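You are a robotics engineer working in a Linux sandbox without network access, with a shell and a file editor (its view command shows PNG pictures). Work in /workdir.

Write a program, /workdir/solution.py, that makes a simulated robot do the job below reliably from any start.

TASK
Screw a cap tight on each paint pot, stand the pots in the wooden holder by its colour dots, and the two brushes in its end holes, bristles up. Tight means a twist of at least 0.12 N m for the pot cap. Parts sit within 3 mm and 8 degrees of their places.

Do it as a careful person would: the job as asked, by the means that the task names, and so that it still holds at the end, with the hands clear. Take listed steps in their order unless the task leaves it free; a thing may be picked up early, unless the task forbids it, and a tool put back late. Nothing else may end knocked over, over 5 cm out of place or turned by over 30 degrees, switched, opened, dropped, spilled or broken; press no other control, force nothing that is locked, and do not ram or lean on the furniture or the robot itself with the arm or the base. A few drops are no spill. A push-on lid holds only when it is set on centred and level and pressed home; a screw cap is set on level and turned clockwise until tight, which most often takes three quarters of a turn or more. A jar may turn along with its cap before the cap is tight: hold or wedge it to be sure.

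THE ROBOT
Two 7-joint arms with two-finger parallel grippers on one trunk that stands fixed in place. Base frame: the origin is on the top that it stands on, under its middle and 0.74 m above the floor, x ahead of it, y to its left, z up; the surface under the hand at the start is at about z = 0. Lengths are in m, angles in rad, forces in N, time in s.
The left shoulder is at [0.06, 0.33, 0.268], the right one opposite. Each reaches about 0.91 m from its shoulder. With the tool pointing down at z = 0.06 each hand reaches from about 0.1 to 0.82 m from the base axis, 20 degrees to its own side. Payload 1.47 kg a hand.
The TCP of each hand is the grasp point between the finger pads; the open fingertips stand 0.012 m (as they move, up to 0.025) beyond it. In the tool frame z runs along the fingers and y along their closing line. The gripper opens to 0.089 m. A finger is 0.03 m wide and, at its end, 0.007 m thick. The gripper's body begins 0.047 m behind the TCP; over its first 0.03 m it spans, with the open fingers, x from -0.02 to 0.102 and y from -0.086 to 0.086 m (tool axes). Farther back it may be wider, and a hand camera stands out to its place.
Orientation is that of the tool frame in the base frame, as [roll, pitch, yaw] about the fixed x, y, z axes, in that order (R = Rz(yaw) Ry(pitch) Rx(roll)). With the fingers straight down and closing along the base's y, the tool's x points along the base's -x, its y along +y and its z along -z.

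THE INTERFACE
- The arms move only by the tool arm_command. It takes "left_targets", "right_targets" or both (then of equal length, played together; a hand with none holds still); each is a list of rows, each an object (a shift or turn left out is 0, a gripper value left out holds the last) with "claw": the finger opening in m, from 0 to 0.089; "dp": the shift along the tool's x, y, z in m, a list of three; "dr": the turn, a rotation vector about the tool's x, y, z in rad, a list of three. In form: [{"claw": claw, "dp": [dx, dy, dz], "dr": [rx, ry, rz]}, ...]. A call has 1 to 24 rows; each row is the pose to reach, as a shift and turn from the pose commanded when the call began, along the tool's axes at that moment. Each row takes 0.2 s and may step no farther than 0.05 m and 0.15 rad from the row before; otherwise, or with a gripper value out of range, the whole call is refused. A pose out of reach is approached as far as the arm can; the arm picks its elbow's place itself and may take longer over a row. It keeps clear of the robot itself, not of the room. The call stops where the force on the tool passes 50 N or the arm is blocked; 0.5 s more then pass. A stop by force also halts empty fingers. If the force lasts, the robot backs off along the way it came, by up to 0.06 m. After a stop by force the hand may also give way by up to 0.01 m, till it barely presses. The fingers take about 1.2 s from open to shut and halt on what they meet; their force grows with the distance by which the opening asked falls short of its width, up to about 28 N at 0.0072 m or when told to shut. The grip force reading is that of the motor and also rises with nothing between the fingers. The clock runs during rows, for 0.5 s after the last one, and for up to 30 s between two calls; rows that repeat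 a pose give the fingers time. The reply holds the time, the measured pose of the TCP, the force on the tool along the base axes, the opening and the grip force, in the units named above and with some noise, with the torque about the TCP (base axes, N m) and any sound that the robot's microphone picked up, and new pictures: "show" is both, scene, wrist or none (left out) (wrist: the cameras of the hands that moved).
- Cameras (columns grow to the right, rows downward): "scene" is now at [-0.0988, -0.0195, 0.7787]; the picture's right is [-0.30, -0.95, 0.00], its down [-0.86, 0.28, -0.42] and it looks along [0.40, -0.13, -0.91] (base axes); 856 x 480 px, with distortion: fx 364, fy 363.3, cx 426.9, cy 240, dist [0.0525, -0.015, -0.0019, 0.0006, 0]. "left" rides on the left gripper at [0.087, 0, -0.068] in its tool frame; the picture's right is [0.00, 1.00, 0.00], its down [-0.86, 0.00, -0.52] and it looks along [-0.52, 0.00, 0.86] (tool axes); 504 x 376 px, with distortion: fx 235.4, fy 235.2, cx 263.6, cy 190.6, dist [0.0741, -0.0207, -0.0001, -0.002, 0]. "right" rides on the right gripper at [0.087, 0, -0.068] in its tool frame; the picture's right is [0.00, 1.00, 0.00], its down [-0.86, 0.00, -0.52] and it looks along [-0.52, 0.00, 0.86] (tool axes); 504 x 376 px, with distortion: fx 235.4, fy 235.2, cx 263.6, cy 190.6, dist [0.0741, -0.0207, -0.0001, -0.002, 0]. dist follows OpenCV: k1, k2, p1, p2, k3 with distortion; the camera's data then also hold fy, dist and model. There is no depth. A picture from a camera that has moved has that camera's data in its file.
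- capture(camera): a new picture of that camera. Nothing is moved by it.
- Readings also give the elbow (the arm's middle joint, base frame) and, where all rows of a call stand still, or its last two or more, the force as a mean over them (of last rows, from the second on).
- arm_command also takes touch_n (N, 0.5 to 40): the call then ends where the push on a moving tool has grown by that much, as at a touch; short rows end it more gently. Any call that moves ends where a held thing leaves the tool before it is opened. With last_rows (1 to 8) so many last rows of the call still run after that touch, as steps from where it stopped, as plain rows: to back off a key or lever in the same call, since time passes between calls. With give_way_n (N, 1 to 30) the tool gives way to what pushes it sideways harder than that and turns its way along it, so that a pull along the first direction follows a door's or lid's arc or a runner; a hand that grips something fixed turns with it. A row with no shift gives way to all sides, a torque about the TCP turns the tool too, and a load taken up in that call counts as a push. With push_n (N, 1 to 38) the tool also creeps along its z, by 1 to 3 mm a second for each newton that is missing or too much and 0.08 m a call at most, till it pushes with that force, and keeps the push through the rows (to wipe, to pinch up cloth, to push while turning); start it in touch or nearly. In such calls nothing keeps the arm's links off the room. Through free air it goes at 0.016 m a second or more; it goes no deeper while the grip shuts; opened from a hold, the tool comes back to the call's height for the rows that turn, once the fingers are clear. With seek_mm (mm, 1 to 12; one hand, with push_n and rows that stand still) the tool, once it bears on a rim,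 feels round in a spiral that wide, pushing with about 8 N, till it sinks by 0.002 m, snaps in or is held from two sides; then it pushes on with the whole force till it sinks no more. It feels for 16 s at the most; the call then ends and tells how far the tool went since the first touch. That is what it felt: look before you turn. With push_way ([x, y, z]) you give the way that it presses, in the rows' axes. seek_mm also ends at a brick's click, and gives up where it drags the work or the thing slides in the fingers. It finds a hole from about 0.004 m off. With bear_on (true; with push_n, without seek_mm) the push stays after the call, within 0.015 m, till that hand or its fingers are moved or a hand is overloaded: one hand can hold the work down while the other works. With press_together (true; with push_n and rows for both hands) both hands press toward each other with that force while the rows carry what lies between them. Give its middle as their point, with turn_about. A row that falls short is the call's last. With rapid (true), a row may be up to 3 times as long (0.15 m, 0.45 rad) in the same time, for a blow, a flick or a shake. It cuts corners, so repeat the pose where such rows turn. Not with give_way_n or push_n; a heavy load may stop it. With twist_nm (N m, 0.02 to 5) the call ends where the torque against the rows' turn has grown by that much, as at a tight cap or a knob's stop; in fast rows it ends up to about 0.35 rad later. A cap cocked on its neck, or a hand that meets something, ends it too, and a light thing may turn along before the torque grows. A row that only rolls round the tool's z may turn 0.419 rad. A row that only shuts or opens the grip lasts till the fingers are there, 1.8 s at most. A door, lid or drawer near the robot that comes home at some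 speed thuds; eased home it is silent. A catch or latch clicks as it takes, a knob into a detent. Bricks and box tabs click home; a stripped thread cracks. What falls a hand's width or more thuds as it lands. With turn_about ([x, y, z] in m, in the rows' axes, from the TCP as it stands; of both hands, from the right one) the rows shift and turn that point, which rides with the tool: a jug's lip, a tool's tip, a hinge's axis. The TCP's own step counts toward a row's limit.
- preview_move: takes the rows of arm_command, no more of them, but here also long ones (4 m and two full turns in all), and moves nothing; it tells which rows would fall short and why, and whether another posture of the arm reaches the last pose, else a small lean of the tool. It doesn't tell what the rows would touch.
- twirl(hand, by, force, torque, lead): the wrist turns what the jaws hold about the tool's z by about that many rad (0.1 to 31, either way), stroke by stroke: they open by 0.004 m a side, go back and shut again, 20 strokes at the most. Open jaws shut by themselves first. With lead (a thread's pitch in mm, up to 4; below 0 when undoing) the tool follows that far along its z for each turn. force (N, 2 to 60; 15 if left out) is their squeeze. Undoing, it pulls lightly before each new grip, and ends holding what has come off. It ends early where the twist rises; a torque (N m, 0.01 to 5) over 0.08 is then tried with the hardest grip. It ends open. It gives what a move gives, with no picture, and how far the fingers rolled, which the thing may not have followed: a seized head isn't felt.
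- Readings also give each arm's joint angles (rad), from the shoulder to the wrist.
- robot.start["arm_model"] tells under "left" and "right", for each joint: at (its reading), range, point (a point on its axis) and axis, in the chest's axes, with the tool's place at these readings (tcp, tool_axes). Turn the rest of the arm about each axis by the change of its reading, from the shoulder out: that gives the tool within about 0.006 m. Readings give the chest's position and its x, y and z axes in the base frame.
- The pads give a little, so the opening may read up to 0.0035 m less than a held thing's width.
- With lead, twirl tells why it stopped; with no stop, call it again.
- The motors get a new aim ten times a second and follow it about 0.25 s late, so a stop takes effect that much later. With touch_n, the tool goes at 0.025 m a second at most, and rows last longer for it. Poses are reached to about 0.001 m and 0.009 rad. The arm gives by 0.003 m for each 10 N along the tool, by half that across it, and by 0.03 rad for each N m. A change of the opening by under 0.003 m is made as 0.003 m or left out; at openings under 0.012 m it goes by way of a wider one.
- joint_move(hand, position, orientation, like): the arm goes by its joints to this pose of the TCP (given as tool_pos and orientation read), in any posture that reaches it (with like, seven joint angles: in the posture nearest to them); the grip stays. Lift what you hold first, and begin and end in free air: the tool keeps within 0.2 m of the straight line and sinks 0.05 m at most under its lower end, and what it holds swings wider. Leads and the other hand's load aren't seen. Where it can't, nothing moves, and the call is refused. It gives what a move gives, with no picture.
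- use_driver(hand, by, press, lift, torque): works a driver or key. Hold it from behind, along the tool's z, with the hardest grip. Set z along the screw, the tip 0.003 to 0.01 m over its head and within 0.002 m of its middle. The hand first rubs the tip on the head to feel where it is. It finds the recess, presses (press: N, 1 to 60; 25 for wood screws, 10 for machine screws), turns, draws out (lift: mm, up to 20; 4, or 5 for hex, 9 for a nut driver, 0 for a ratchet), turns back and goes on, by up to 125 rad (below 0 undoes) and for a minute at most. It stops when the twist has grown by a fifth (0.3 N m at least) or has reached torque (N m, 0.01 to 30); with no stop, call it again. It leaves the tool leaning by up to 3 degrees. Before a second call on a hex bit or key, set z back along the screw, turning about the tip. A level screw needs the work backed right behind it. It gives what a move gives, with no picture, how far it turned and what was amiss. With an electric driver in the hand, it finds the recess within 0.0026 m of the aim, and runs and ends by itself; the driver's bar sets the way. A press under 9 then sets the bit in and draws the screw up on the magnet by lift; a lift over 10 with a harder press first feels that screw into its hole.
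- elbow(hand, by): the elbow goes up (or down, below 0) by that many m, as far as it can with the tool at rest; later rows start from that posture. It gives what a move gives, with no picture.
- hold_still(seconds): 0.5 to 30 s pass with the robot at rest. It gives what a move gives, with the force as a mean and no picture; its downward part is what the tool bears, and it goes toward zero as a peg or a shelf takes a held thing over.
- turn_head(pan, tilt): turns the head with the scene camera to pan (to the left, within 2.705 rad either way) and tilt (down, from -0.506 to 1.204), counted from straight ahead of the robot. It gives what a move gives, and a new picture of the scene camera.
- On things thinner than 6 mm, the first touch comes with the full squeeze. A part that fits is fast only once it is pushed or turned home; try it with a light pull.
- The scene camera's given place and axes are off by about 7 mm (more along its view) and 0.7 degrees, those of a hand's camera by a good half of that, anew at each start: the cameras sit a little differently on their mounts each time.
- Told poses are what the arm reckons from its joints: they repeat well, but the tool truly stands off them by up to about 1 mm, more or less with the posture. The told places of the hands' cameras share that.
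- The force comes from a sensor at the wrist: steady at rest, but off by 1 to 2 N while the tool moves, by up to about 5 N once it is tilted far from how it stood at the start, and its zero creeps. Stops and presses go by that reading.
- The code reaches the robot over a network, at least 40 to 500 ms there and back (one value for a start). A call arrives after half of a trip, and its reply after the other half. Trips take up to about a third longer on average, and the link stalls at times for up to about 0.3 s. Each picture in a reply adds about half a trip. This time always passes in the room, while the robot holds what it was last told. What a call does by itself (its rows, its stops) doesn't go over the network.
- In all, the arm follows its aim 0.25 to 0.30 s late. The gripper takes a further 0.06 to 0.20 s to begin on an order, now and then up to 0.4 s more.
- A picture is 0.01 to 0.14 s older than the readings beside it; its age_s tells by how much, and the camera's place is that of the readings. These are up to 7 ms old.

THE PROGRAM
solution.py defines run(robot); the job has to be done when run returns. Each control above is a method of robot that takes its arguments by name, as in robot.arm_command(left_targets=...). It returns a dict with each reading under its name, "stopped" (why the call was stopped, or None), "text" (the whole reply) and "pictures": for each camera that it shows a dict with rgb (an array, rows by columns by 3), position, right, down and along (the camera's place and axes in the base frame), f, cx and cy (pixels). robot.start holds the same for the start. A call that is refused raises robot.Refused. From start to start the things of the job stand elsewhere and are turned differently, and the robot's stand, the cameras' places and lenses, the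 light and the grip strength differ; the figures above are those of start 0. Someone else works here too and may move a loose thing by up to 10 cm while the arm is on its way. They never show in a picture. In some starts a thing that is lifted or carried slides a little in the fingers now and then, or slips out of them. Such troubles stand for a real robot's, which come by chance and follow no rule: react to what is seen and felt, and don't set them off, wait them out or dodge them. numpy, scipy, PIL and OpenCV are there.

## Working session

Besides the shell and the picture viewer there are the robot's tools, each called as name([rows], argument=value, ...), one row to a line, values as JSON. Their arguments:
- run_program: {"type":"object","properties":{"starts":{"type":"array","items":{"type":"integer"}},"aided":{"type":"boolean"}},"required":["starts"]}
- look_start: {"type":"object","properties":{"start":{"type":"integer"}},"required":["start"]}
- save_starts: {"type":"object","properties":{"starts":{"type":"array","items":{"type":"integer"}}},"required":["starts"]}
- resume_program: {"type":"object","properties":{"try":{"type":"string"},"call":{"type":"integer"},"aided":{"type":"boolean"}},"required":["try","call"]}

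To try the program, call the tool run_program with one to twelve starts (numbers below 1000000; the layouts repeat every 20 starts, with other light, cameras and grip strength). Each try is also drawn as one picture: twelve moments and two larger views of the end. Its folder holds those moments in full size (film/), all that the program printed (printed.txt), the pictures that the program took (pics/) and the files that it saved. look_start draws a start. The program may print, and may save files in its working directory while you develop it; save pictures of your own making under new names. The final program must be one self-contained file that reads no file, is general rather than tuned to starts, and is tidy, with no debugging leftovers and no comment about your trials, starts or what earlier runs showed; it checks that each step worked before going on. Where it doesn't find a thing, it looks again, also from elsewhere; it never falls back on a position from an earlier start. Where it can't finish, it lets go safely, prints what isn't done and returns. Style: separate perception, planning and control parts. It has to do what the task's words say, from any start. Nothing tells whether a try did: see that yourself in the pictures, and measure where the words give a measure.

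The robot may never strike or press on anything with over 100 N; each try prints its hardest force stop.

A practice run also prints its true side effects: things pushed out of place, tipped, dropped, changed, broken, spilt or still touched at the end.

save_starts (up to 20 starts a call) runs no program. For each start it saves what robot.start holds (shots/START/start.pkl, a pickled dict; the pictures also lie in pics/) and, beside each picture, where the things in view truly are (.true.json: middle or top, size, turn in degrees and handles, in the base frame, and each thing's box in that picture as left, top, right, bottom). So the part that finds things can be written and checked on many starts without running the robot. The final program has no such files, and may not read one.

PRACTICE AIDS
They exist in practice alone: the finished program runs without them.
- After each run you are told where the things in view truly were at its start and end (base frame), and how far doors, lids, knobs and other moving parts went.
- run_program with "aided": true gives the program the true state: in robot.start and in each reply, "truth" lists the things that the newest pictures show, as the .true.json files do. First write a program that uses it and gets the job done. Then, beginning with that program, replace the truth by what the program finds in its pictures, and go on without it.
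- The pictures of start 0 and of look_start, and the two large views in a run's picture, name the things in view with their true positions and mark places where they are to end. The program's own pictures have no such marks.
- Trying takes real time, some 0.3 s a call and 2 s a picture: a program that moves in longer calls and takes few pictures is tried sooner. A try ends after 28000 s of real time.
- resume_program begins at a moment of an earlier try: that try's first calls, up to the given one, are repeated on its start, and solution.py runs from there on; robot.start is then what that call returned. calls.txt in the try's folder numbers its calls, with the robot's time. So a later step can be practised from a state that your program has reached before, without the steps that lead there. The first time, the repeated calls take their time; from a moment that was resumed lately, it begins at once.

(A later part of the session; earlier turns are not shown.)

```bash
cd /workdir && python3 lint.py | head -30; wc -l src/*.py; ls runs | tail -8
```

```text
undefined []
unused []
attrs? []
long [679, 870, 886, 924, 925, 1074, 1153, 1214, 1233, 1281, 1339, 1468, 1470, 1628, 1723, 1845, 1937, 1999, 2005, 2019, 2022, 2023, 2037, 2045, 2049, 2051, 2054, 2056, 2057, 2059]
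  200 src/a_base.py
  243 src/b_view.py
  144 src/c_shape.py
  147 src/d_holder.py
  286 src/e_world.py
  120 src/f_chain.py
  271 src/g_plan.py
  153 src/h_arm.py
  362 src/i_work.py
   95 src/j_job.py
 2021 total
013_start9
014_start0
015_start0
016_start0
017_start0
017_start22
017_start37
017_start9
```

```bash
cd /workdir && cat src/a_base.py src/b_view.py src/c_shape.py
```

```text
"""Paint set: cap the six pots, stand them in the holder by colour, stand the brushes in its end holes.

Parts of this file:
  geometry    small helpers and the sizes of the kit and of the hand
  perception  pictures -> places of the mat, holder, pots, caps and brushes
  planning    arm kinematics, clearances, choice of hand, grasp and path
  control     motion of one arm; the skills; the job
Lengths are in m, angles in rad, all in the robot's base frame unless said otherwise.
"""
import copy
import itertools
import math
from collections import Counter
from contextlib import suppress
from dataclasses import dataclass, field
from enum import IntEnum
from functools import partial

import cv2
import numpy as np
from scipy.optimize import linear_sum_assignment
from scipy.spatial.transform import Rotation

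# ======================================================================================
# Geometry
# ======================================================================================

X, Y, UP = np.eye(3)

MAT_TOP = 0.009
MAT_SIZE = np.array([0.53, 0.56])
LEAFLET_WIDTH, LEAFLET_TOP, LEAFLET_LEAN = 0.42, 0.274, math.radians(29)
HOLDER_SIZE = np.array([0.068, 0.330, 0.024])
HOLDER_TOP = MAT_TOP + HOLDER_SIZE[2]
HOLE_DEPTH = 0.018
# Middles of the holder's marks, from the middle of its top; its x points from the dots to the sockets.
SOCKETS = np.array([[0.007, 0.042 * (2.5 - i), 0.0] for i in range(6)])
DOTS = SOCKETS - [0.0295, 0.0, 0.0]
END_HOLES = np.array([[0.007, 0.148, 0.0], [0.007, -0.148, 0.0]])
REST_HEIGHT = 0.0247        # of a brush's axis, on its two blocks
NECK_DEPTH = 0.0065         # how far a cap goes over the neck before its thread bears
THREAD_LEAD = 0.003 / math.tau
FINGER_HALF_WIDTH = 0.015
WIDE_OPEN = 0.088


class Setback(Exception):
    """A step did not go as planned; the job looks at everything again and goes on from there."""


def unit(v):
    v = np.asarray(v, float)
    return v / (np.linalg.norm(v, axis=-1, keepdims=True) + 1e-12)


def norm(v):
    return float(np.linalg.norm(v))


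def wrap(angle):
    return (angle + math.pi) % math.tau - math.pi


def turn(vector):
    """Rotation matrix of a rotation vector."""
    return cv2.Rodrigues(np.asarray(vector, float))[0]


def turn_of(matrix):
    """Rotation vector of a rotation matrix."""
    return Rotation.from_matrix(matrix).as_rotvec()


def heading(azimuth):
    return np.array([math.cos(azimuth), math.sin(azimuth), 0.0])


def azimuth_of(v):
    return math.atan2(v[1], v[0])


def at_height(point, z):
    return np.array([point[0], point[1], z], float)


def apart(a, b):
    """Distance seen from above."""
    return math.hypot(a[0] - b[0], a[1] - b[1])


def angle_between(a, b):
    return math.acos(float(np.clip(unit(a) @ unit(b), -1.0, 1.0)))


def swing(a, b):
    """Rotation vector of the shortest turn that takes direction a to direction b."""
    normal = np.cross(a, b)
    if norm(normal) < 1e-9:
        normal = np.cross(a, X if abs(a[0]) < 0.9 else Y)
    return unit(normal) * angle_between(a, b)


def ramp(value, zero, one):
    return np.clip((value - zero) / (one - zero), 0.0, 1.0)


@dataclass(frozen=True, eq=False)
class Pose:
    """A frame: its origin, and its axes as the columns of a matrix."""
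    pos: np.ndarray
    axes: np.ndarray

    @staticmethod
    def along(pos, z):
        """The frame with that z axis whose y axis lies level."""
        tilt = angle_between(UP, z)
        return Pose(np.asarray(pos, float), turn(azimuth_of(z) * UP) @ turn(tilt * Y) if tilt > 0.02 else np.eye(3))

    @property
    def z(self):
        return self.axes[:, 2]

    @property
    def tilt(self):
        return angle_between(UP, self.z)

    def place(self, points):
        return points @ self.axes.T + self.pos

    def local(self, points):
        return (points - self.pos) @ self.axes

    def __matmul__(self, inner):
        return Pose(self.place(inner.pos), self.axes @ inner.axes)

    def inverse(self):
        return Pose(-self.pos @ self.axes, self.axes.T)

    def shifted(self, by):
        return Pose(self.pos + by, self.axes)

    def turned(self, vector, about=None):
        about, matrix = self.pos if about is None else about, turn(vector)
        return Pose(about + matrix @ (self.pos - about), matrix @ self.axes)


def between(a, b, share):
    return Pose(a.pos + share * (b.pos - a.pos), turn(share * turn_of(b.axes @ a.axes.T)) @ a.axes)


def turn_between(a, b):
    return norm(turn_of(b.axes @ a.axes.T))


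def stacked(poses):
    return np.array([pose.pos for pose in poses]), np.array([pose.axes for pose in poses])


@dataclass(frozen=True, eq=False)
class Solid:
    """A box, or a cylinder about its z axis, given by its half sizes."""
    pose: Pose
    half: tuple
    cylinder: bool = False

    def distance(self, points):
        p = np.abs(self.pose.local(points))
        out = p - self.half
        if self.cylinder:
            out = np.stack([np.hypot(p[..., 0], p[..., 1]) - self.half[0], out[..., 2]], -1)
        return np.linalg.norm(np.maximum(out, 0), axis=-1) + np.minimum(out.max(-1), 0)

    def hides(self, eye, points):
        start = self.pose.local(eye)
        way = self.pose.local(points) - start + 1e-12
        near, far = (-np.sign(way) * self.half - start) / way, (np.sign(way) * self.half - start) / way
        enter, leave = np.maximum(near.max(-1), 0.0), np.minimum(far.min(-1), 1.0)
        if not self.cylinder:
            return enter < leave
        closest = np.clip(-(way[..., :2] @ start[:2]) / np.sum(way[..., :2] ** 2, -1), enter, leave)
        return (enter < leave) & (np.linalg.norm(start[:2] + closest[..., None] * way[..., :2], axis=-1) < self.half[0])


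def level_pose(x, y, z, yaw=0.0):
    return Pose(np.array([x, y, z], float), turn(yaw * UP))


def hand_axes(camera_azimuth, lean=0.0):
    """Fingers down with the camera towards an azimuth; a lean above 0 raises the camera's side."""
    return turn(camera_azimuth * UP) @ turn(-lean * Y) @ np.diag([1.0, -1.0, -1.0])


def fingertip(opening):
    """How far the fingertips stand beyond the TCP: they swing on links of 55 mm."""
    return math.sqrt(0.055 ** 2 - (opening / 2 - 0.0089) ** 2) - 0.030


def finger_thickness(behind_tip):
    return np.interp(behind_tip, [0.0, 0.012, 0.035, 0.058, 0.085], [0.007, 0.009, 0.014, 0.034, 0.042])


# ======================================================================================
# Perception
# ======================================================================================

MAT_RGB = np.array([55.0, 90.0, 97.0])       # the cutting mat serves as the white reference
WOOD_RGB = np.array([190.0, 160.0, 115.0])
PAINTS = {"yellow": (230, 190, 40), "orange": (220, 100, 50), "red": (160, 40, 45),
          "pink": (220, 60, 110), "blue": (50, 70, 160), "brown": (90, 55, 45)}
COLOURS = {   # hue and its tolerance in degrees, range of saturation, range of value
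    "yellow": (46.5, 3.5, (0.55, 1.0), (55, 999)),
    "orange": (18.5, 4.0, (0.64, 1.0), (70, 999)),
    "red": (0.0, 5.0, (0.55, 1.0), (35, 999)),
    "pink": (341.0, 6.0, (0.50, 1.0), (50, 999)),
    "blue": (222.0, 9.0, (0.50, 1.0), (30, 999)),
    "brown": (15.0, 6.0, (0.22, 0.56), (22, 105)),
    "cap": (35.0, 3.5, (0.55, 1.0), (45, 999)),
    "wood": (32.0, 7.0, (0.30, 0.50), (80, 999)),
    "green": (132.0, 16.0, (0.30, 1.0), (30, 999)),
    "bristle": (45.0, 12.0, (0.18, 0.40), (85, 999)),
    "mat": (190.0, 12.0, (0.28, 0.70), (25, 999)),
    "white": (0.0, 180.0, (0.0, 0.20), (85, 999)),
    "black": (0.0, 180.0, (0.0, 1.0), (0, 50)),
}

TINTS = {**PAINTS, "cap": (200, 135, 45), "green": (60, 150, 80), "bristle": (200, 185, 140),
         "white": (200, 200, 200), "black": (35, 35, 35), "mat": MAT_RGB}


def colour_step(before, after):
    """The direction in RGB of an edge between two colours, whatever their shading; zero if one is not known."""
    if not (before and after):
        return np.zeros(3)
    if {before, after} & {"white", "black"}:
        return unit(np.subtract(TINTS[after], TINTS[before]))
    return unit(unit(TINTS[after]) - unit(TINTS[before]))


class View:
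    """One picture, colour-balanced, with the pose and lens of its camera.

    For a hand's camera, `tool` is the hand's pose and `opening` that of its fingers.
    """

    def __init__(self, picture, mount=np.zeros(6), tool=None, opening=0.0):
        self.focal = np.array([picture["f"], picture.get("fy", picture["f"])])
        self.centre = np.array([picture["cx"], picture["cy"]])
        self.dist = np.array(picture.get("dist", np.zeros(5)), float)
        self.told_pos = np.array(picture["position"], float)
        self.told_axes = np.array([picture[k] for k in ("right", "down", "along")], float)
        self.tool, self.opening = tool, opening
        self.screens = []
        self.rgb = self._balanced(np.ascontiguousarray(picture["rgb"], np.uint8))
        self._hsv = cv2.split(cv2.cvtColor(self.rgb, cv2.COLOR_RGB2HSV))
        self._likeness = {}
        self._mount(mount)

    @staticmethod
    def _balanced(rgb):
        hue, sat, val = cv2.split(cv2.cvtColor(rgb[::2, ::2], cv2.COLOR_RGB2HSV))
        mat = (hue > 76) & (hue < 104) & (sat > 55) & (val > 35)
        gain = MAT_RGB / np.median(rgb[::2, ::2][mat], axis=0) if mat.sum() > 500 else np.ones(3)
        return cv2.GaussianBlur((rgb * gain).astype(np.float32), (0, 0), 0.6)

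    def _mount(self, mount):
        self.pos = self.told_pos + mount[:3] @ self.told_axes
        self.axes = turn(mount[3:]) @ self.told_axes

    def remounted(self, mount):
        """The same picture with the camera shifted and turned (6 numbers, in its own axes)."""
        other = copy.copy(self)
        other._mount(mount)
        return other

    def among(self, solids):
        """The same picture, knowing that these solids may stand in the way."""
        other = copy.copy(self)
        other.screens = list(solids)
        return other

    def likeness(self, colour):
        """An image of how much each pixel looks like a colour, from 0 to 1."""
        if colour not in self._likeness:
            centre, tolerance, (sat_low, sat_high), (val_low, val_high) = COLOURS[colour]
            hue, sat, val = self._hsv
            off = np.abs((hue - centre + 180) % 360 - 180)
            self._likeness[colour] = (
                ramp(off, tolerance + 5, tolerance)
                * ramp(sat, sat_low - 0.18, sat_low) * ramp(sat, sat_high + 0.15, sat_high)
                * ramp(val, 0.6 * val_low - 1, val_low) * ramp(val, 1.5 * val_high, val_high)).astype(np.float32)
        return self._likeness[colour]

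    def project(self, points):
        """Pixels of points; those far outside the field of view land far outside the picture."""
        c = (np.asarray(points) - self.pos) @ self.axes.T
        depth = np.maximum(c[..., 2], 1e-4)
        x, y = np.clip(c[..., 0] / depth, -3, 3), np.clip(c[..., 1] / depth, -3, 3)
        k1, k2, p1, p2, k3 = self.dist
        r2 = np.minimum(x * x + y * y, 3.0)
        gain = 1 + r2 * (k1 + r2 * (k2 + r2 * k3))
        lens = np.stack([x * gain + 2 * p1 * x * y + p2 * (r2 + 2 * x * x),
                         y * gain + p1 * (r2 + 2 * y * y) + 2 * p2 * x * y], -1)
        return lens * self.focal + self.centre

    def shows(self, points, margin=2):
        """Which points are in the picture and not hidden."""
        height, width = self.rgb.shape[:2]
        pixels = self.project(points)
        shown = np.all((pixels >= margin) & (pixels <= np.array([width, height]) - 1 - margin), axis=-1)
        for screen in self.screens:
            shown &= ~screen.hides(self.pos, points)
        return shown if self.tool is None else shown & ~self._behind_fingers(points)

    def _behind_fingers(self, points):
        eye = self.tool.local(self.pos)
        sight = self.tool.local(points) - eye
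        hidden = np.zeros(points.shape[:-1], bool)
        for x in np.linspace(-FINGER_HALF_WIDTH, FINGER_HALF_WIDTH, 7):
            share = (x - eye[0]) / np.minimum(sight[..., 0], -1e-6)
            in_finger = np.abs(eye[1] + share * sight[..., 1]) - self.opening / 2
            behind_tip = fingertip(self.opening) - (eye[2] + share * sight[..., 2])
            hidden |= ((share < 1) & (behind_tip > -0.002) & (in_finger > -0.0002)
                       & (in_finger < finger_thickness(behind_tip) + 0.003))
        return hidden

    def slide(self, point, heights):
        """The points at these heights that are seen in the same direction as a point."""
        return self.pos + np.multiply.outer((heights - self.pos[2]) / (point[2] - self.pos[2]), point - self.pos)

    def sample(self, pixels, image=None):
        """Values of the picture (or of an image of its size) at an array of pixels; 0 outside."""
        image = self.rgb if image is None else image
        flat = np.asarray(pixels, np.float32).reshape(-1, 2)
        grid = np.resize(flat, (len(flat) // 1024 + 1, 1024, 2))
        values = cv2.remap(image, grid, None, cv2.INTER_LINEAR).reshape(-1, *image.shape[2:])
        return values[:len(flat)].reshape(*np.shape(pixels)[:-1], *image.shape[2:])

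    def like(self, colour, points):
        return self.sample(self.project(points), self.likeness(colour))


@dataclass
class Outline:
    """Points on the edges of a body, with the edges' directions there."""
    points: np.ndarray
    along: np.ndarray
    inward: np.ndarray       # across the edge, the way in which the colour step is counted
    step: np.ndarray         # direction of that step in RGB; zero where any change of colour will do

    @staticmethod
    def join(parts):
        return Outline(*(np.concatenate([getattr(part, name) for part in parts])
                         for name in ("points", "along", "inward", "step")))

    def only(self, keep):
        return Outline(self.points[keep], self.along[keep], self.inward[keep], self.step[keep])

    def placed(self, pose):
        return Outline(pose.place(self.points), self.along @ pose.axes.T, self.inward @ pose.axes.T, self.step)


def spokes(count):
    """Level unit vectors, evenly spread."""
    angles = (np.arange(count) + 0.5) * math.tau / count
    return np.stack([np.cos(angles), np.sin(angles), np.zeros(count)], 1)


def circle(centre, radius, count, step=(0, 0, 0)):
    out = spokes(count)
    return Outline(centre + radius * out, np.cross(UP, out), -out, np.tile(unit(step), (count, 1)))


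def segment(a, b, count, inward=(0, 0, 0), step=(0, 0, 0)):
    share = (np.arange(count)[:, None] + 0.5) / count
    return Outline(a + share * (b - a), *(np.tile(unit(v), (count, 1)) for v in (b - a, inward, step)))


def find_edges(view, outline, reach):
    """Looks up to `reach` pixels to either side of each outline point for its colour step.

    Returns the pixels found, the edges' normals and the strengths of the steps.
    """
    pixels = view.project(outline.points)
    along = unit(view.project(outline.points + 2e-4 * outline.along) - pixels)
    normal = along[:, ::-1] * [-1, 1]
    inward = view.project(outline.points + 2e-4 * outline.inward) - pixels
    normal *= np.where(np.sum(normal * inward, -1) < 0, -1, 1)[:, None]
    offsets = np.arange(-reach - 1.5, reach + 1.51, 0.5)
    line = pixels[:, None] + offsets[:, None] * normal[:, None]
    colours = sum(view.sample(line + shift * along[:, None]) for shift in (-1, 0, 1)) / 3
    change = (colours[:, 4:] - colours[:, :-4]) / 2
    slope = np.linalg.norm(change, axis=-1)
    alike = np.where(outline.step.any(1)[:, None], np.einsum("nkc,nc->nk", unit(change), outline.step), 1.0)
    offsets = offsets[2:-2]
    peak = (slope[:, 1:-1] >= slope[:, :-2]) & (slope[:, 1:-1] >= slope[:, 2:])
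    merit = (slope * np.interp(alike, [-0.3, 0.1, 0.4], [0.05, 0.35, 1.0]))[:, 1:-1]
    merit *= peak * np.exp(-0.35 * (offsets[1:-1] / reach) ** 2)
    rows, best = np.arange(len(pixels)), merit.argmax(1) + 1
    before, top, after = (slope[rows, best + k] for k in (-1, 0, 1))
    shift = offsets[best] + 0.25 * np.clip((before - after) / np.minimum(before - 2 * top + after, -1e-6), -1, 1)
    return pixels + shift[:, None] * normal, normal, np.maximum(merit[rows, best - 1], 0)


@dataclass
class Fit:
    values: np.ndarray
    support: float           # share of the visible outline that lies on a matching edge
    count: int               # number of outline points in sight


def fit_outline(outline_for, staging, start, spread, reaches=(6, 4, 2.5, 1.5), faint=2.0):
    """Moves a body until its outline lies on the edges in the pictures.

    outline_for(eye) is the body's outline in its own frame; staging(values) is a list of
    (view, pose of the body); spread is how far each value is thought to be off.
    """
    start, spread = np.array(start, float), np.array(spread, float)
    values = start.copy()
    for reach in reaches:
        outlines, edges = [], []
        for view, pose in staging(values):
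            outline = outline_for(pose.local(view.pos))
            outlines.append(outline.only(view.shows(pose.place(outline.points), reach + 3)))
            edges.append(find_edges(view, outlines[-1].placed(pose), reach))
        found, normal, strength = (np.concatenate(part) for part in zip(*edges))
        if len(found) < 8:
            return Fit(values, 0.0, len(found))

        def across_edges(trial):
            pixels = [view.project(pose.place(o.points)) for (view, pose), o in zip(staging(trial), outlines)]
            return np.sum((np.concatenate(pixels) - found) * normal, -1)

        miss = -across_edges(values)
        slopes = np.stack([(across_edges(values + 1e-3 * nudge) + miss) / 1e-3 for nudge in np.diag(spread)], 1)
        trust = ramp(strength, faint, 4 * faint)
        off, change = (values - start) / spread, np.zeros(len(values))
        for scale in (1.0, 0.5, 0.3, 0.2, 0.2):
            weight = trust / (1 + ((miss - slopes @ change) / max(scale * reach, 0.6)) ** 2) ** 2 / 0.7 ** 2
            weighted = slopes.T * weight
            change = np.linalg.solve(weighted @ slopes + np.eye(len(values)), weighted @ miss - off)
        values = values + change * spread
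    return Fit(values, float(np.mean((trust > 0) & (np.abs(miss - slopes @ change) < 0.9))), len(found))


class Shape:
    """A turned part, about the z axis through its middle.

    The profile lists its rings from the foot to the top as (radius, height, colour of the band
    that leads up to the ring); a band without a colour is not used to recognise the part.
    `marked` are the heights of those rings that show as a line on its face; the fingers take it
    between the heights `held`.
    """

    def __init__(self, profile, marked, held):
        rings = np.array([(0.0, 0.0)] + [ring[:2] for ring in profile])
        self.radius, self.length = rings.max(0)
        self.marked = np.isin(rings[:, 1], marked)
        self.rings = rings - [0.0, self.length / 2]
        self.normals = unit(np.diff(rings, axis=0))[:, ::-1] * [1, -1]
        self.colours = [colour for _, _, colour in profile]
        self.skin = self._skin()
        self.held = np.array(held) - self.length / 2
        self.width = 2 * self.radius
        self.hull = np.concatenate([radius * spokes(24) + height * UP for radius, height in self.rings[1:-1]])

    def _skin(self):
        """For each colour: points spread over its bands, and their normals scaled by the area they stand for."""
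        skin = {}
        for low, high, normal, colour in zip(self.rings, self.rings[1:], self.normals, self.colours):
            slant = norm(high - low)
            rows = math.ceil(slant / 0.009)
            for radius, height in low + (np.arange(rows)[:, None] + 0.5) / rows * (high - low) if colour else ():
                out = spokes(max(5, round(radius / 0.0013)))
                area = math.tau * radius * slant / rows / len(out)
                skin.setdefault(colour, []).append(
                    np.c_[radius * out + height * UP, area * (normal[0] * out + normal[1] * UP)])
        return {colour: np.hsplit(np.concatenate(parts), 2) for colour, parts in skin.items()}

    def reach_down(self, axis):
        """How far its lowest point lies under its middle."""
        level = math.sqrt(max(0.0, 1 - axis[2] ** 2))
        return float(np.max(self.rings[:, 0] * level - self.rings[:, 1] * axis[2]))

    def outline(self, eye):
        """Its contour and the lines on its face as seen from a point."""
        parts = []
        for index, (radius, height) in enumerate(self.rings[1:-1], 1):
            out = spokes(max(16, round(radius / 0.0004)))
            points = radius * out + height * UP
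            outward, upward = np.sum((eye - points) * out, -1), eye[2] - height
            (r0, h0), (r1, h1) = self.normals[index - 1:index + 1]
            lower, upper = self.colours[index - 1:index + 1]
            below, above = r0 * outward + h0 * upward > 0, r1 * outward + h1 * upward > 0
            convex = r0 * h1 - h0 * r1 > 0
            for keep, inward, step in (
                    (convex & below & ~above, h0 * out - r0 * UP, colour_step("mat", lower)),
                    (convex & above & ~below, r1 * UP - h1 * out, colour_step("mat", upper)),
                    (self.marked[index] & above & below, r1 * UP - h1 * out, colour_step(lower, upper))):
                if keep.any():
                    parts.append(Outline(points, out[:, [1, 0, 2]] * [-1, 1, 0], inward, 0 * out + step).only(keep))
        for low, high, normal, colour in zip(self.rings, self.rings[1:], self.normals, self.colours):
            count = min(round(norm(high - low) / 0.002), 20)
            cos = (low[0] - normal[1] * (eye[2] - low[1]) / max(normal[0], 1e-9)) / max(norm(eye[:2]), 1e-9)
            for side in (1, -1) if count > 1 and abs(cos) < 0.95 else ():
                out = heading(azimuth_of(eye) + side * math.acos(cos))
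                ends = low[0] * out + low[1] * UP, high[0] * out + high[1] * UP
                parts.append(segment(*ends, count, -out, colour_step("mat", colour)))
        outline = Outline.join(parts)
        steps = np.arange(0.001, min(self.length, 0.05), 0.002)[:, None, None]
        way = outline.points + steps * unit(eye - outline.points)
        hull = np.interp(way[..., 2], self.rings[1:-1, 1], self.rings[1:-1, 0], left=0.0, right=0.0)
        return outline.only(~np.any(np.hypot(way[..., 0], way[..., 1]) < hull - 0.0003, axis=0))

    def match(self, view, centres, axes):
        """For each of many poses: how well the picture's colours agree, and the share of the part in sight."""
        agreed, seen, facing = np.zeros((3, len(centres)))
        for colour, (points, normals) in self.skin.items():
            points = centres[:, None] + points @ axes.transpose(0, 2, 1)
            area = np.sum((normals @ axes.transpose(0, 2, 1)) * unit(view.pos - centres)[:, None], -1).clip(0)
            shown = area * view.shows(points)
            agreed += np.sum(shown * view.like(colour, points), 1)
            seen += shown.sum(1)
            facing += area.sum(1)
        return agreed / np.maximum(seen, 0.5 * facing + 1e-12), seen / (facing + 1e-12)

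    def agreement(self, views, poses):
        """The mean match of each pose over the better half of the pictures that would show it."""
        match, seen = np.array([self.match(view, *stacked(poses)) for view in views]).transpose(1, 2, 0)
        count = np.maximum((np.sum(seen > 0.4, 1) + 1) // 2, 1)
        return np.cumsum(-np.sort(-match, 1), 1)[np.arange(len(poses)), count - 1] / count

    def best_of(self, views, poses):
        """The pose that the colours in all the pictures agree with best."""
        match, seen = np.array([self.match(view, *stacked(poses)) for view in views]).transpose(1, 2, 0)
        return poses[np.argmax(np.sum((match - 0.5) * seen ** 2, 1))]

    def lengthwise(self, views, pose):
        """The best pose along the same line, either way round."""
        shifts = np.arange(-0.55 * self.length, 0.55 * self.length, 0.002)
        return self.best_of(views, [Pose.along(pose.pos + shift * pose.z, way * pose.z)
                                    for way in (1, -1) for shift in shifts])

    def polished(self, views, pose, shift, tilt):
        """The best pose nearby, found in ever smaller steps."""
        steps = np.random.default_rng(0).normal(size=(5, 48, 2, 3)) * 0.65 ** np.arange(5)[:, None, None, None]
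        for trials in steps:
            pose = self.best_of(views, [pose] + [pose.shifted(shift * a).turned(tilt * b) for a, b in trials])
        return pose

    def fit(self, views, guess, shift, tilt, axes=np.eye(3), reaches=(6, 4, 2.5, 1.5)):
        """The pose near a guess at which the outline fits, and its Fit.

        The guess is thought to be off by `shift` along and by `tilt` about the given axes.
        """
        def pose_at(values):
            return guess.turned(axes @ values[3:]).shifted(axes @ values[:3])

        def staging(values):
            pose = pose_at(values)
            return [(view, pose) for view in views]

        spread = np.r_[np.broadcast_to(shift, 3), np.broadcast_to(tilt, 3)] + 1e-6
        fit = fit_outline(self.outline, staging, np.zeros(6), spread, reaches)
        return pose_at(fit.values), fit


class Stage(IntEnum):
    """Where a pot's cap is: off, resting on the neck, or in one of three even steps down its thread."""
    OPEN, CAPPED, STARTED, NEARLY_DOWN, SCREWED = range(5)


def pot_shape(paint, stage):
    body = [(0.0141, 0.0, paint), (0.0159, 0.0017, paint), (0.0159, 0.0188, paint), (0.0159, 0.0266, "black"),
            (0.0159, 0.029, paint), (0.0138, 0.0322, paint)]
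    if stage == Stage.OPEN:
        top = [(0.0138, 0.0438, "white"), (0.0122, 0.04385, "white"), (0.0, 0.0439, paint)]
        return Shape(body + top, marked=(0.0188, 0.0266, 0.0322, 0.04385), held=(0.015, 0.029))
    rim = np.interp(stage, (Stage.CAPPED, Stage.SCREWED), (0.0372, 0.0333))
    top = [(0.0138, rim, None), (0.017, rim, None), (0.017, rim + 0.0129, "cap"), (0.0, rim + 0.013, "cap")]
    return Shape(body + top, marked=(0.0188, 0.0266, rim + 0.0129), held=(rim, rim + 0.013))


POTS = {(paint, stage): pot_shape(paint, stage) for paint in PAINTS for stage in Stage}
CAP = Shape([(0.017, 0.0, "cap"), (0.017, 0.0129, "cap"), (0.0, 0.013, "cap")], marked=(0.0129,), held=(0.0, 0.013))
BRUSH = Shape([(0.0035, 0.0, "green"), (0.0061, 0.0036, "green"), (0.0061, 0.1002, "green"), (0.0054, 0.1003, None),
               (0.0054, 0.1187, None), (0.0059, 0.1284, "bristle"), (0.0041, 0.1384, "bristle"),
               (0.0017, 0.1417, "bristle"), (0.0, 0.1418, None)], marked=(0.1002, 0.1187), held=(0.046, 0.082))
```

```bash
cd /workdir && cat src/d_holder.py src/e_world.py
```

```text
def level_grid(x_range, y_range, z, cell):
    return np.stack(np.broadcast_arrays(np.arange(*x_range, cell)[:, None], np.arange(*y_range, cell), z), -1)


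def seen_colour(views, colour, points):
    """How much each point looks like a colour, as a mean over the pictures that show it."""
    shown = np.array([view.shows(points) for view in views])
    return np.sum(shown * [view.like(colour, points) for view in views], 0) / np.maximum(shown.sum(0), 1)


def find_rectangle(image, grid, size, yaws, border):
    """The pose of the rectangle that has the most of an image just inside its edge and the least just outside."""
    cell = grid[1, 0, 0] - grid[0, 0, 0]
    reach = cell * math.ceil((norm(size) / 2 + border) / cell)
    offsets = level_grid((-reach, reach + cell / 2), (-reach, reach + cell / 2), 0.0, cell)
    found = []
    for yaw in yaws:
        outside = np.max(np.abs(offsets @ turn(yaw * UP))[..., :2] - size / 2, -1)
        kernel = np.select([outside > border, outside > 0, outside > -border], [0.0, -1.0, 1.0], 0.2)
        score = cv2.filter2D(image.astype(np.float32), -1, kernel, borderType=cv2.BORDER_CONSTANT)
        found.append((score.max(), level_pose(*grid.reshape(-1, 3)[score.argmax()], yaw)))
    return max(found, key=lambda item: item[0])[1]


class Fixture:
    """Something that lies level at a known height."""
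    pose: Pose

    def outline(self, eye):
        raise NotImplementedError

    def moved(self, values):
        return self.pose.turned(values[2] * UP).shifted(at_height(values, 0.0))

    def refit(self, views, shift):
        """Corrects the pose, which may be off by `shift`; returns the support in the pictures."""
        return self._fit(views, self.outline, (shift, shift, 6 * shift))

    def centre_on(self, view, spot):
        """Shifts the pose so that it is most exact round a spot, given in its own frame."""
        def nearby(eye):
            outline = self.outline(eye)
            return outline.only(np.hypot(*(outline.points - spot).T[:2]) < 0.04)

        self._fit([view], nearby, (0.002, 0.002, 1e-6))

    def _fit(self, views, outline, spread):
        fit = fit_outline(outline, lambda values: [(view, self.moved(values)) for view in views], np.zeros(3), spread)
        self.pose = self.moved(fit.values)
        return fit.support


@dataclass(eq=False)
class Mat(Fixture):
    """The cutting mat; its frame lies in the middle of its top. The leaflet stands on its far part."""
    pose: Pose
    leaflet_foot: float = 0.0

    @classmethod
    def find(cls, views):
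        grid = level_grid((0.0, 1.0), (-0.7, 0.7), MAT_TOP, 0.005)
        mat = cls(find_rectangle(seen_colour(views, "mat", grid), grid, MAT_SIZE, np.radians(range(-30, 31, 2)), 0.02))
        if mat.refit(views, 0.006) < 0.3:
            return None
        strips = level_grid((-MAT_SIZE[0] / 2, MAT_SIZE[0] / 2), (-0.17, 0.17), 0.0, 0.002)
        bare = seen_colour(views, "mat", mat.pose.place(strips)).mean(1) > 0.35
        mat.leaflet_foot = float(np.max(strips[bare, 0, 0], initial=0.0))
        return mat

    def outline(self, eye):
        parts, half = [], at_height(MAT_SIZE / 2, 0.0)
        for out, across in ((-X, Y), (Y, X), (-Y, X)):
            middle = out * half - MAT_TOP * UP * (eye @ out > np.abs(out) @ half)
            parts.append(segment(middle - across * half, middle + across * half, 60, -out, (-1.0, -0.6, -0.55)))
        return Outline.join(parts)

    @property
    def solid(self):
        return Solid(self.pose.shifted(-MAT_TOP * UP), (*MAT_SIZE / 2, MAT_TOP))

    @property
    def leaflet(self):
        face = self.pose @ Pose(self.leaflet_foot * X, turn(LEAFLET_LEAN * Y))
        half = np.array([0.1, LEAFLET_WIDTH / 2, (LEAFLET_TOP - MAT_TOP) / math.cos(LEAFLET_LEAN) / 2])
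        return Solid(Pose(face.place(half * [1, 0, 1]), face.axes), tuple(half))


@dataclass(eq=False)
class Holder(Fixture):
    """The wooden holder; its frame lies in the middle of its top."""
    pose: Pose
    paints: list = field(default_factory=list)      # the colour of each socket's dot

    @classmethod
    def find(cls, views, mat, paints=None):
        """Looks for the holder on the mat, and reads the order of its dots unless that is known."""
        views = [view.among([mat.leaflet]) for view in views]
        grid = level_grid((0.0, 0.8), (-0.6, 0.6), HOLDER_TOP, 0.003)
        image = (seen_colour(views, "wood", grid) - 0.5 * seen_colour(views, "mat", grid)) * (mat.solid.distance(grid) < 0.1)
        pose = find_rectangle(image, grid, HOLDER_SIZE[:2], np.radians(range(-90, 90, 2)), 0.012)
        trials = []
        for holder in (cls(pose), cls(pose.turned(math.pi * UP))):
            support = holder.refit(views, 0.004)
            dots = holder.pose.place(DOTS[:, None] + 0.003 * spokes(8))
            likeness = np.array([seen_colour(views, paint, dots).mean(1) for paint in PAINTS]).T
            order = [list(PAINTS).index(paint) for paint in paints] if paints else linear_sum_assignment(-likeness)[1]
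            holder.paints = [list(PAINTS)[index] for index in order]
            trials.append((support * likeness[range(len(DOTS)), order].mean(), holder))
        merit, holder = max(trials, key=lambda trial: trial[0])
        return holder if merit > 0.05 else None

    def outline(self, eye):
        darker, to_wood = (-1, -1, -1), (1.0, 0.6, 0.2)
        parts = [circle(c, 0.0168, 36, darker) for c in SOCKETS] + [circle(c, 0.0065, 24, darker) for c in END_HOLES]
        parts += [circle(c, 0.008, 20, np.array(PAINTS[paint]) - WOOD_RGB) for c, paint in zip(DOTS, self.paints)]
        depth, width = HOLDER_SIZE[:2] / 2
        for side in (1, -1):
            parts.append(segment(side * depth * X + width * Y, side * depth * X - width * Y, 60, -side * X, to_wood))
            parts.append(segment(side * width * Y + depth * X, side * width * Y - depth * X, 14, -side * Y, to_wood))
        return Outline.join(parts)

    @property
    def solid(self):
        return Solid(self.pose.shifted(-HOLDER_SIZE[2] / 2 * UP), tuple(HOLDER_SIZE / 2))


def hand_camera_mount(views, mat, rough):
    """How a hand's camera sits on its mount, from pictures of the holder from several sides; None if they disagree."""
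    def fit_from(holder):
        return fit_outline(holder.outline,
                           lambda values: [(view.remounted(values[:6]), holder.moved(values[6:])) for view in views],
                           np.zeros(9), [0.005] * 3 + [0.008] * 3 + [0.01, 0.01, 0.02], (14, 12, 10, 7, 5, 3, 2, 1.5))

    guesses = itertools.chain([rough], (Holder.find([view], mat, rough.paints) for view in views))
    return next((fit.values[:6] for fit in map(fit_from, filter(None, guesses)) if fit.support > 0.75), None)


def scene_camera_mount(view, fixtures, shift):
    """How the scene camera sits on its mount, from things whose places are known and that it sees about `shift` off."""
    def outline(eye):
        return Outline.join([item.outline(item.pose.local(eye)).placed(item.pose) for item in fixtures])

    start = np.r_[view.told_axes @ -shift, np.zeros(3)]
    return fit_outline(outline, lambda values: [(view.remounted(values), level_pose(0, 0, 0))],
                       start, [0.01] * 3 + [0.015] * 3).values


@dataclass(eq=False)
class Thing:
    """A cap, a brush, or a pot, which goes by the name of its paint."""
    name: str
    pose: Pose = None
    stage: Stage = None

    def __str__(self):
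        return f"{self.name} pot" if self.name in PAINTS else self.name

    @property
    def shape(self):
        return POTS[self.name, self.stage] if self.name in PAINTS else CAP if self.name == "cap" else BRUSH

    @property
    def foot(self):
        return self.pose.pos - self.shape.length / 2 * self.pose.z

    @property
    def solid(self):
        return Solid(self.pose, (self.shape.radius, self.shape.radius, self.shape.length / 2), cylinder=True)

    def restage(self, stage):
        foot, self.stage = self.foot, stage
        self.pose = self.pose.shifted(foot - self.foot)


@dataclass
class Seat:
    """A place for a thing: where its foot goes, in the frame of the host, how far under a rim that is, and its axis."""
    host: object
    foot: np.ndarray
    depth: float = 0.0
    axis: tuple = (0.0, 0.0, 1.0)

    @staticmethod
    def in_holder(holder, hole):
        return Seat(holder, hole - HOLE_DEPTH * UP, HOLE_DEPTH)

    @staticmethod
    def on_pot(pot):
        return Seat(pot, (pot.shape.length / 2 - NECK_DEPTH) * UP, NECK_DEPTH)

    def pose_for(self, shape):
        axis = np.array(self.axis)
        return Pose.along(self.host.pose.place(self.foot) + shape.length / 2 * axis, axis)

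    def holds(self, thing):
        return norm(thing.pose.pos - self.pose_for(thing.shape).pos) < 0.003 and thing.pose.tilt < math.radians(7)


def colour_spots(view, colour, grid):
    """The points of a level grid round which the picture shows the most of a colour, best first."""
    image = cv2.GaussianBlur(view.like(colour, grid) * view.shows(grid).astype(np.float32), (0, 0), 1.5)
    peaks = (image == cv2.dilate(image, np.ones((9, 9)))) & (image > 0.4)
    return grid[peaks][np.argsort(-image[peaks])][:12]


def likely_pose(views, view, shape, spot):
    """The way of standing or lying near a spot in one picture that the colours agree with best; None if none."""
    steps = np.arange(-0.015, 0.016, 0.003)
    standing = [level_pose(x, y, 0.0) for x, y in itertools.product(steps, steps)]
    lying = [Pose.along(along * way + across * np.cross(UP, way), way)
             for way in spokes(48 if shape is BRUSH else 16) for across in (-0.004, 0.0, 0.004)
             for along in np.arange(-0.4 * shape.length, 0.4 * shape.length, 0.006)]
    guesses = []
    for poses, bonus in ((standing, 0.05), (lying, 0.0)):
        lowest = shape.reach_down(poses[0].z)
        centres, axes = stacked(poses)
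        centres += view.slide(spot, MAT_TOP + lowest + 0.004)
        match = shape.match(view, centres, axes)[0]
        if match.max() > 0.45:
            best = match.argmax()
            heights = lowest + np.arange(0.0, 0.06, 0.003)
            poses = [Pose(centre, axes[best]) for centre in view.slide(centres[best], heights)]
            guesses += zip(shape.agreement(views, poses) + bonus - 0.5 * heights, poses)
    return max(guesses, key=lambda guess: guess[0])[1] if guesses else None


class World:
    """What is known about the kit."""

    def __init__(self):
        self.mat = self.holder = None
        self.things = []
        self.rests = []          # the blocks on which the brushes lay

    def named(self, name):
        return [thing for thing in self.things if thing.name == name]

    def missing(self):
        capped = sum(bool(thing.stage) for thing in self.things)
        return len(self.things) + capped < 2 * len(PAINTS) + len(END_HOLES)

    def solids(self, without=()):
        """Everything that stands on the mat and the table."""
        return [item.solid for item in (self.holder, *self.things) if item not in without] + [self.mat.leaflet]

    def ground_gap(self, points):
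        return np.minimum(points[..., 2], self.mat.solid.distance(points))

    def floor_under(self, point):
        if self.holder.solid.distance(at_height(point, MAT_TOP)) < 1e-4:
            holes = self.holder.pose.place(np.r_[SOCKETS, END_HOLES])
            return HOLDER_TOP - HOLE_DEPTH * any(apart(point, hole) < 0.004 for hole in holes)
        return MAT_TOP * (self.mat.solid.distance(at_height(point, 0.0)) < 0)

    def seated(self):
        """The things that stand in the holder."""
        seats = [Seat.in_holder(self.holder, hole) for hole in np.r_[SOCKETS, END_HOLES]]
        return [thing for thing in self.things if any(seat.holds(thing) for seat in seats)]

    def in_the_way(self, thing, seat):
        """The other things that take up the room which a thing needs on a seat."""
        there = Thing(thing.name, seat.pose_for(thing.shape), thing.stage)
        return [other for other in self.things if other not in (thing, seat.host) and any(
            a.solid.distance(b.pose.place(b.shape.hull)).min() < 0.001 for a, b in ((there, other), (other, there)))]

    def shift_holder(self, pose):
        """Takes a new pose for the holder; what stands in it goes along."""
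        for thing in self.seated():
            thing.pose = pose @ self.holder.pose.inverse() @ thing.pose
        self.holder.pose = pose

    def take_stock(self, views):
        """Finds all pots, brushes and loose caps anew.

        A pot in the holder hides its paint, so it is known by the socket that it was stood in.
        """
        seated, self.things = [thing for thing in self.seated() if thing.stage], []
        for pot in seated:
            merit, pot.pose = self._judge([view.among(self.solids()) for view in views], pot.shape, pot.pose)
            if merit > 0.45:
                self.things.append(pot)
        for paint in PAINTS:
            if not self.named(paint):
                kinds = [Thing(paint, stage=stage) for stage in (Stage.OPEN, Stage.CAPPED, Stage.SCREWED)]
                self._find(views, kinds, paint, 1, SOCKETS)
        for hole in END_HOLES:
            self._find_brush_in(views, Seat.in_holder(self.holder, hole))
        self._find(views, [Thing("brush")], "green", len(END_HOLES))
        self._find(views, [Thing("cap")], "cap", len(PAINTS) - sum(bool(thing.stage) for thing in self.things))
        self.rests = self.rests or [
            Solid(level_pose(*at_height(brush.foot + along * brush.pose.z, 0.013), azimuth_of(brush.pose.z)),
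                  (0.004, 0.014, 0.013))
            for brush in self.named("brush") if abs(brush.pose.pos[2] - REST_HEIGHT) < 0.005 for along in (0.013, 0.096)]

    def _find_brush_in(self, views, seat):
        """Adds the brush that stands or leans in an end hole, if there is one."""
        views, upright = [view.among(self.solids()) for view in views], seat.pose_for(BRUSH)
        leaning = [upright.turned(0.14 * axis, self.holder.pose.place(seat.foot)) for axis in spokes(12)]
        pose, fit = BRUSH.fit(views, BRUSH.best_of(views, [upright, *leaning]), 0.001, 0.03)
        if math.sqrt(fit.support * BRUSH.agreement(views, [pose])[0]) > 0.42:
            self.things.append(Thing("brush", pose))

    def _find(self, views, kinds, colour, count, holes=()):
        """Adds things, each of one of these kinds, in or out of their holes, until there are `count` of them."""
        if len(self.named(kinds[0].name)) >= count:
            return
        views = [view.among(self.solids()) for view in views]
        grid = self.mat.pose.place(level_grid((-0.45, MAT_SIZE[0] / 2), (-0.45, 0.45), 0.013, 0.003))
        found = []

        def consider(guesses):
            trials = [(*self._judge(views, kind.shape, pose), kind) for kind, pose in guesses if pose]
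            if trials:
                merit, pose, kind = max(trials, key=lambda trial: trial[0])
                found.append((merit, Thing(kind.name, pose, kind.stage)))

        for view in views:
            for spot in colour_spots(view, colour, grid):
                if not any(merit > 0.6 and thing.solid.distance(view.slide(spot, np.arange(0, 0.16, 0.004))).min() < 0.004
                           for merit, thing in found):
                    consider((kind, likely_pose(views, view, kind.shape, spot)) for kind in kinds)
        for hole in holes:
            consider((kind, Seat.in_holder(self.holder, hole).pose_for(kind.shape)) for kind in kinds)
        for merit, thing in sorted(found, key=lambda item: 0.2 * self._hides_paint(item[1]) - item[0]):
            if merit > 0.45 and len(self.named(thing.name)) < count and all(
                    other.solid.distance(thing.pose.pos) > 0.004 for other in self.things):
                self.things.append(thing)

    def _hides_paint(self, thing):
        return bool(thing.stage) and self.floor_under(thing.foot) == HOLDER_TOP - HOLE_DEPTH

    def _judge(self, views, shape, guess):
        """Fits a shape near a guess; returns how well it explains the pictures, and its pose."""
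        showing = [view for view in views if shape.match(view, *stacked([guess]))[0][0] > 0.35]
        if not showing or shape.agreement(views, [guess])[0] < 0.45:
            return 0.0, guess
        if shape is BRUSH:
            guess = shape.lengthwise(showing, shape.polished(showing, guess, 0.003, 0.06))
        rough = shape.polished(showing, guess, 0.002, 0.004 / shape.length)
        pose, support = self._settle(showing, shape, rough, guess.tilt)
        return math.sqrt(support * shape.agreement(views, [pose])[0]), pose

    def _settle(self, views, shape, rough, tilt):
        """The pose near a rough one at which a shape's outline fits, and its support; level poses are favoured."""
        floor = self.floor_under(rough.pos)
        level = []
        if shape is CAP or tilt < 0.3:
            standing = level_pose(*views[0].slide(rough.pos, floor + shape.length / 2))
            level.append(shape.fit(views, standing, (0.003, 0.003, 0.0), 0.0))
        for height in (floor + shape.radius, REST_HEIGHT) if shape is BRUSH else ():
            if abs(rough.z[2]) < 0.1 and abs(rough.pos[2] - height) < 0.0045:
                lying = Pose.along(views[0].slide(rough.pos, height), at_height(rough.z, 0.0))
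                level.append(shape.fit(views, lying, (0.003, 0.003, 0.0), (0.0, 0.0, 0.1)))
        free = [shape.fit(views, rough, 0.003, 0.15, reaches=(4, 2.5, 1.5))]
        if shape is CAP and max(fit.support for _, fit in level + free) < 0.85:
            free += [shape.fit(views, level_pose(*rough.pos).turned(0.45 * axis), 0.003, 0.2) for axis in spokes(5)]
        trials = [(odds * fit.support * (1.0 if shape is BRUSH or self._at_rest(shape, pose, views[0].screens) else 0.7), pose)
                  for odds, fits in ((1.0, level), (0.9, free)) for pose, fit in fits]
        support, pose = max(trials, key=lambda trial: trial[0])
        return Pose.along(pose.pos, pose.z * np.sign(pose.z[2])) if shape is CAP else pose, support

    def _at_rest(self, shape, pose, others):
        """Whether a thing could stay so: it is borne on all sides of its middle and sunk into nothing."""
        if pose.tilt < 1e-3 and self.floor_under(pose.pos) == HOLDER_TOP - HOLE_DEPTH:
            return True
        hull = pose.place(shape.hull)
        gap = np.min([self.ground_gap(hull)] + [solid.distance(hull) for solid in others], 0)
        borne = (hull[gap < 0.002] - pose.pos) @ spokes(12).T
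        return bool(gap.min() > -0.003 and np.all(np.max(borne, 0, initial=-1.0) > -0.004))

    def track_holder(self, view, spot, screens):
        """Measures the holder anew in a close picture, most exactly round one spot of it."""
        view = view.among([*self.solids(without=[self.holder]), *screens])
        seen = Holder(self.holder.pose, self.holder.paints)
        if seen.refit([view], 0.003) < 0.5:
            raise Setback("the holder is not where it was")
        if apart(seen.pose.place(spot), self.holder.pose.place(spot)) < 0.0025:
            seen.pose = self.holder.pose
        seen.centre_on(view, spot)
        self.shift_holder(seen.pose)

    def track(self, view, item, screens=()):
        """Measures a thing anew in a close picture, near where it was."""
        view = view.among([*self.solids(without=[item]), *screens])
        steps = np.arange(-0.012, 0.013, 0.002)
        shifts = np.array([(x, y, 0.0) for x, y in itertools.product(steps, steps)])
        match = item.shape.match(view, *stacked([item.pose.shifted(shift) for shift in shifts]))[0]
        likeliest = shifts[np.argmax(match - 8 * np.linalg.norm(shifts, axis=1))]
        stages = [stage for stage in Stage if stage >= item.stage] if item.stage else [item.stage]
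        trials = []
        for stage, shift in itertools.product(stages, [0 * X] + [likeliest] * (norm(likeliest) > 0.0025)):
            seen = Thing(item.name, item.pose.shifted(shift), item.stage)
            seen.restage(stage)
            seen.pose, support = self._settle([view], seen.shape, seen.pose, seen.pose.tilt)
            trials.append((close_merit(view, seen.shape, seen.pose, support), seen))
        merit, seen = max(trials, key=lambda trial: trial[0])
        if merit < 0.55:
            raise Setback(f"the {item} is not where it was")
        item.pose, item.stage = seen.pose, seen.stage


def close_merit(view, shape, pose, support):
    """How well a pose explains a close picture. Glare can wash the colours out, so the outline counts most."""
    return support * (0.8 + 0.2 * shape.agreement([view], [pose])[0])


def grip_in_view(view, shape, grip, measured):
    """The pose in the tool's frame of the thing between the fingers.

    Edges behind the thing can lead a fit astray, so a grip that has been `measured` is kept while it explains the
    picture about as well. One picture tells little about distance; that changes only if the thing has plainly slid.
    """
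    def fitted(start, across, distance, tilt):
        sight = unit((view.tool.local(view.pos) - start.pos) * [1, 0, 1])
        axes = view.tool.axes @ np.c_[np.cross(Y, sight), Y, sight]
        aside = min(across, 0.0004)
        pose, fit = shape.fit([view], view.tool @ start, (across, aside, distance), (12 * aside, tilt, 12 * aside), axes)
        found = view.tool.inverse() @ pose
        return close_merit(view, shape, pose, fit.support) - 0.4 * angle_between(found.z, grip.z), found

    kept, _ = fitted(grip, 0.0, 0.0, 0.0)
    merit, near = fitted(grip, 0.003, 0.0, 0.005 if shape is CAP else 0.03)
    trials = [(0.45, grip), (kept + 0.14 * measured, grip), (merit + 0.06, near)]
    if max(kept, merit) < 0.7 or norm(near.pos - grip.pos) > 0.0015:
        pivot, slides = grip.pos + shape.held.mean() * grip.z, np.arange(-0.012, 0.013, 0.002)
        for angle in np.arange(-0.48, 0.49, 0.06):
            grips = [grip.turned(angle * Y, pivot).shifted([x, 0.0, z]) for x, z in itertools.product(slides, slides)]
            match = shape.match(view, *stacked([view.tool @ other for other in grips]))[0]
            start = grips[np.argmax(match - 10 * np.hypot(*np.meshgrid(slides, slides)).ravel())]
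            trials.append(fitted(start, 0.003, 0.003, 0.05))
    return max(trials, key=lambda trial: trial[0])[1]
```

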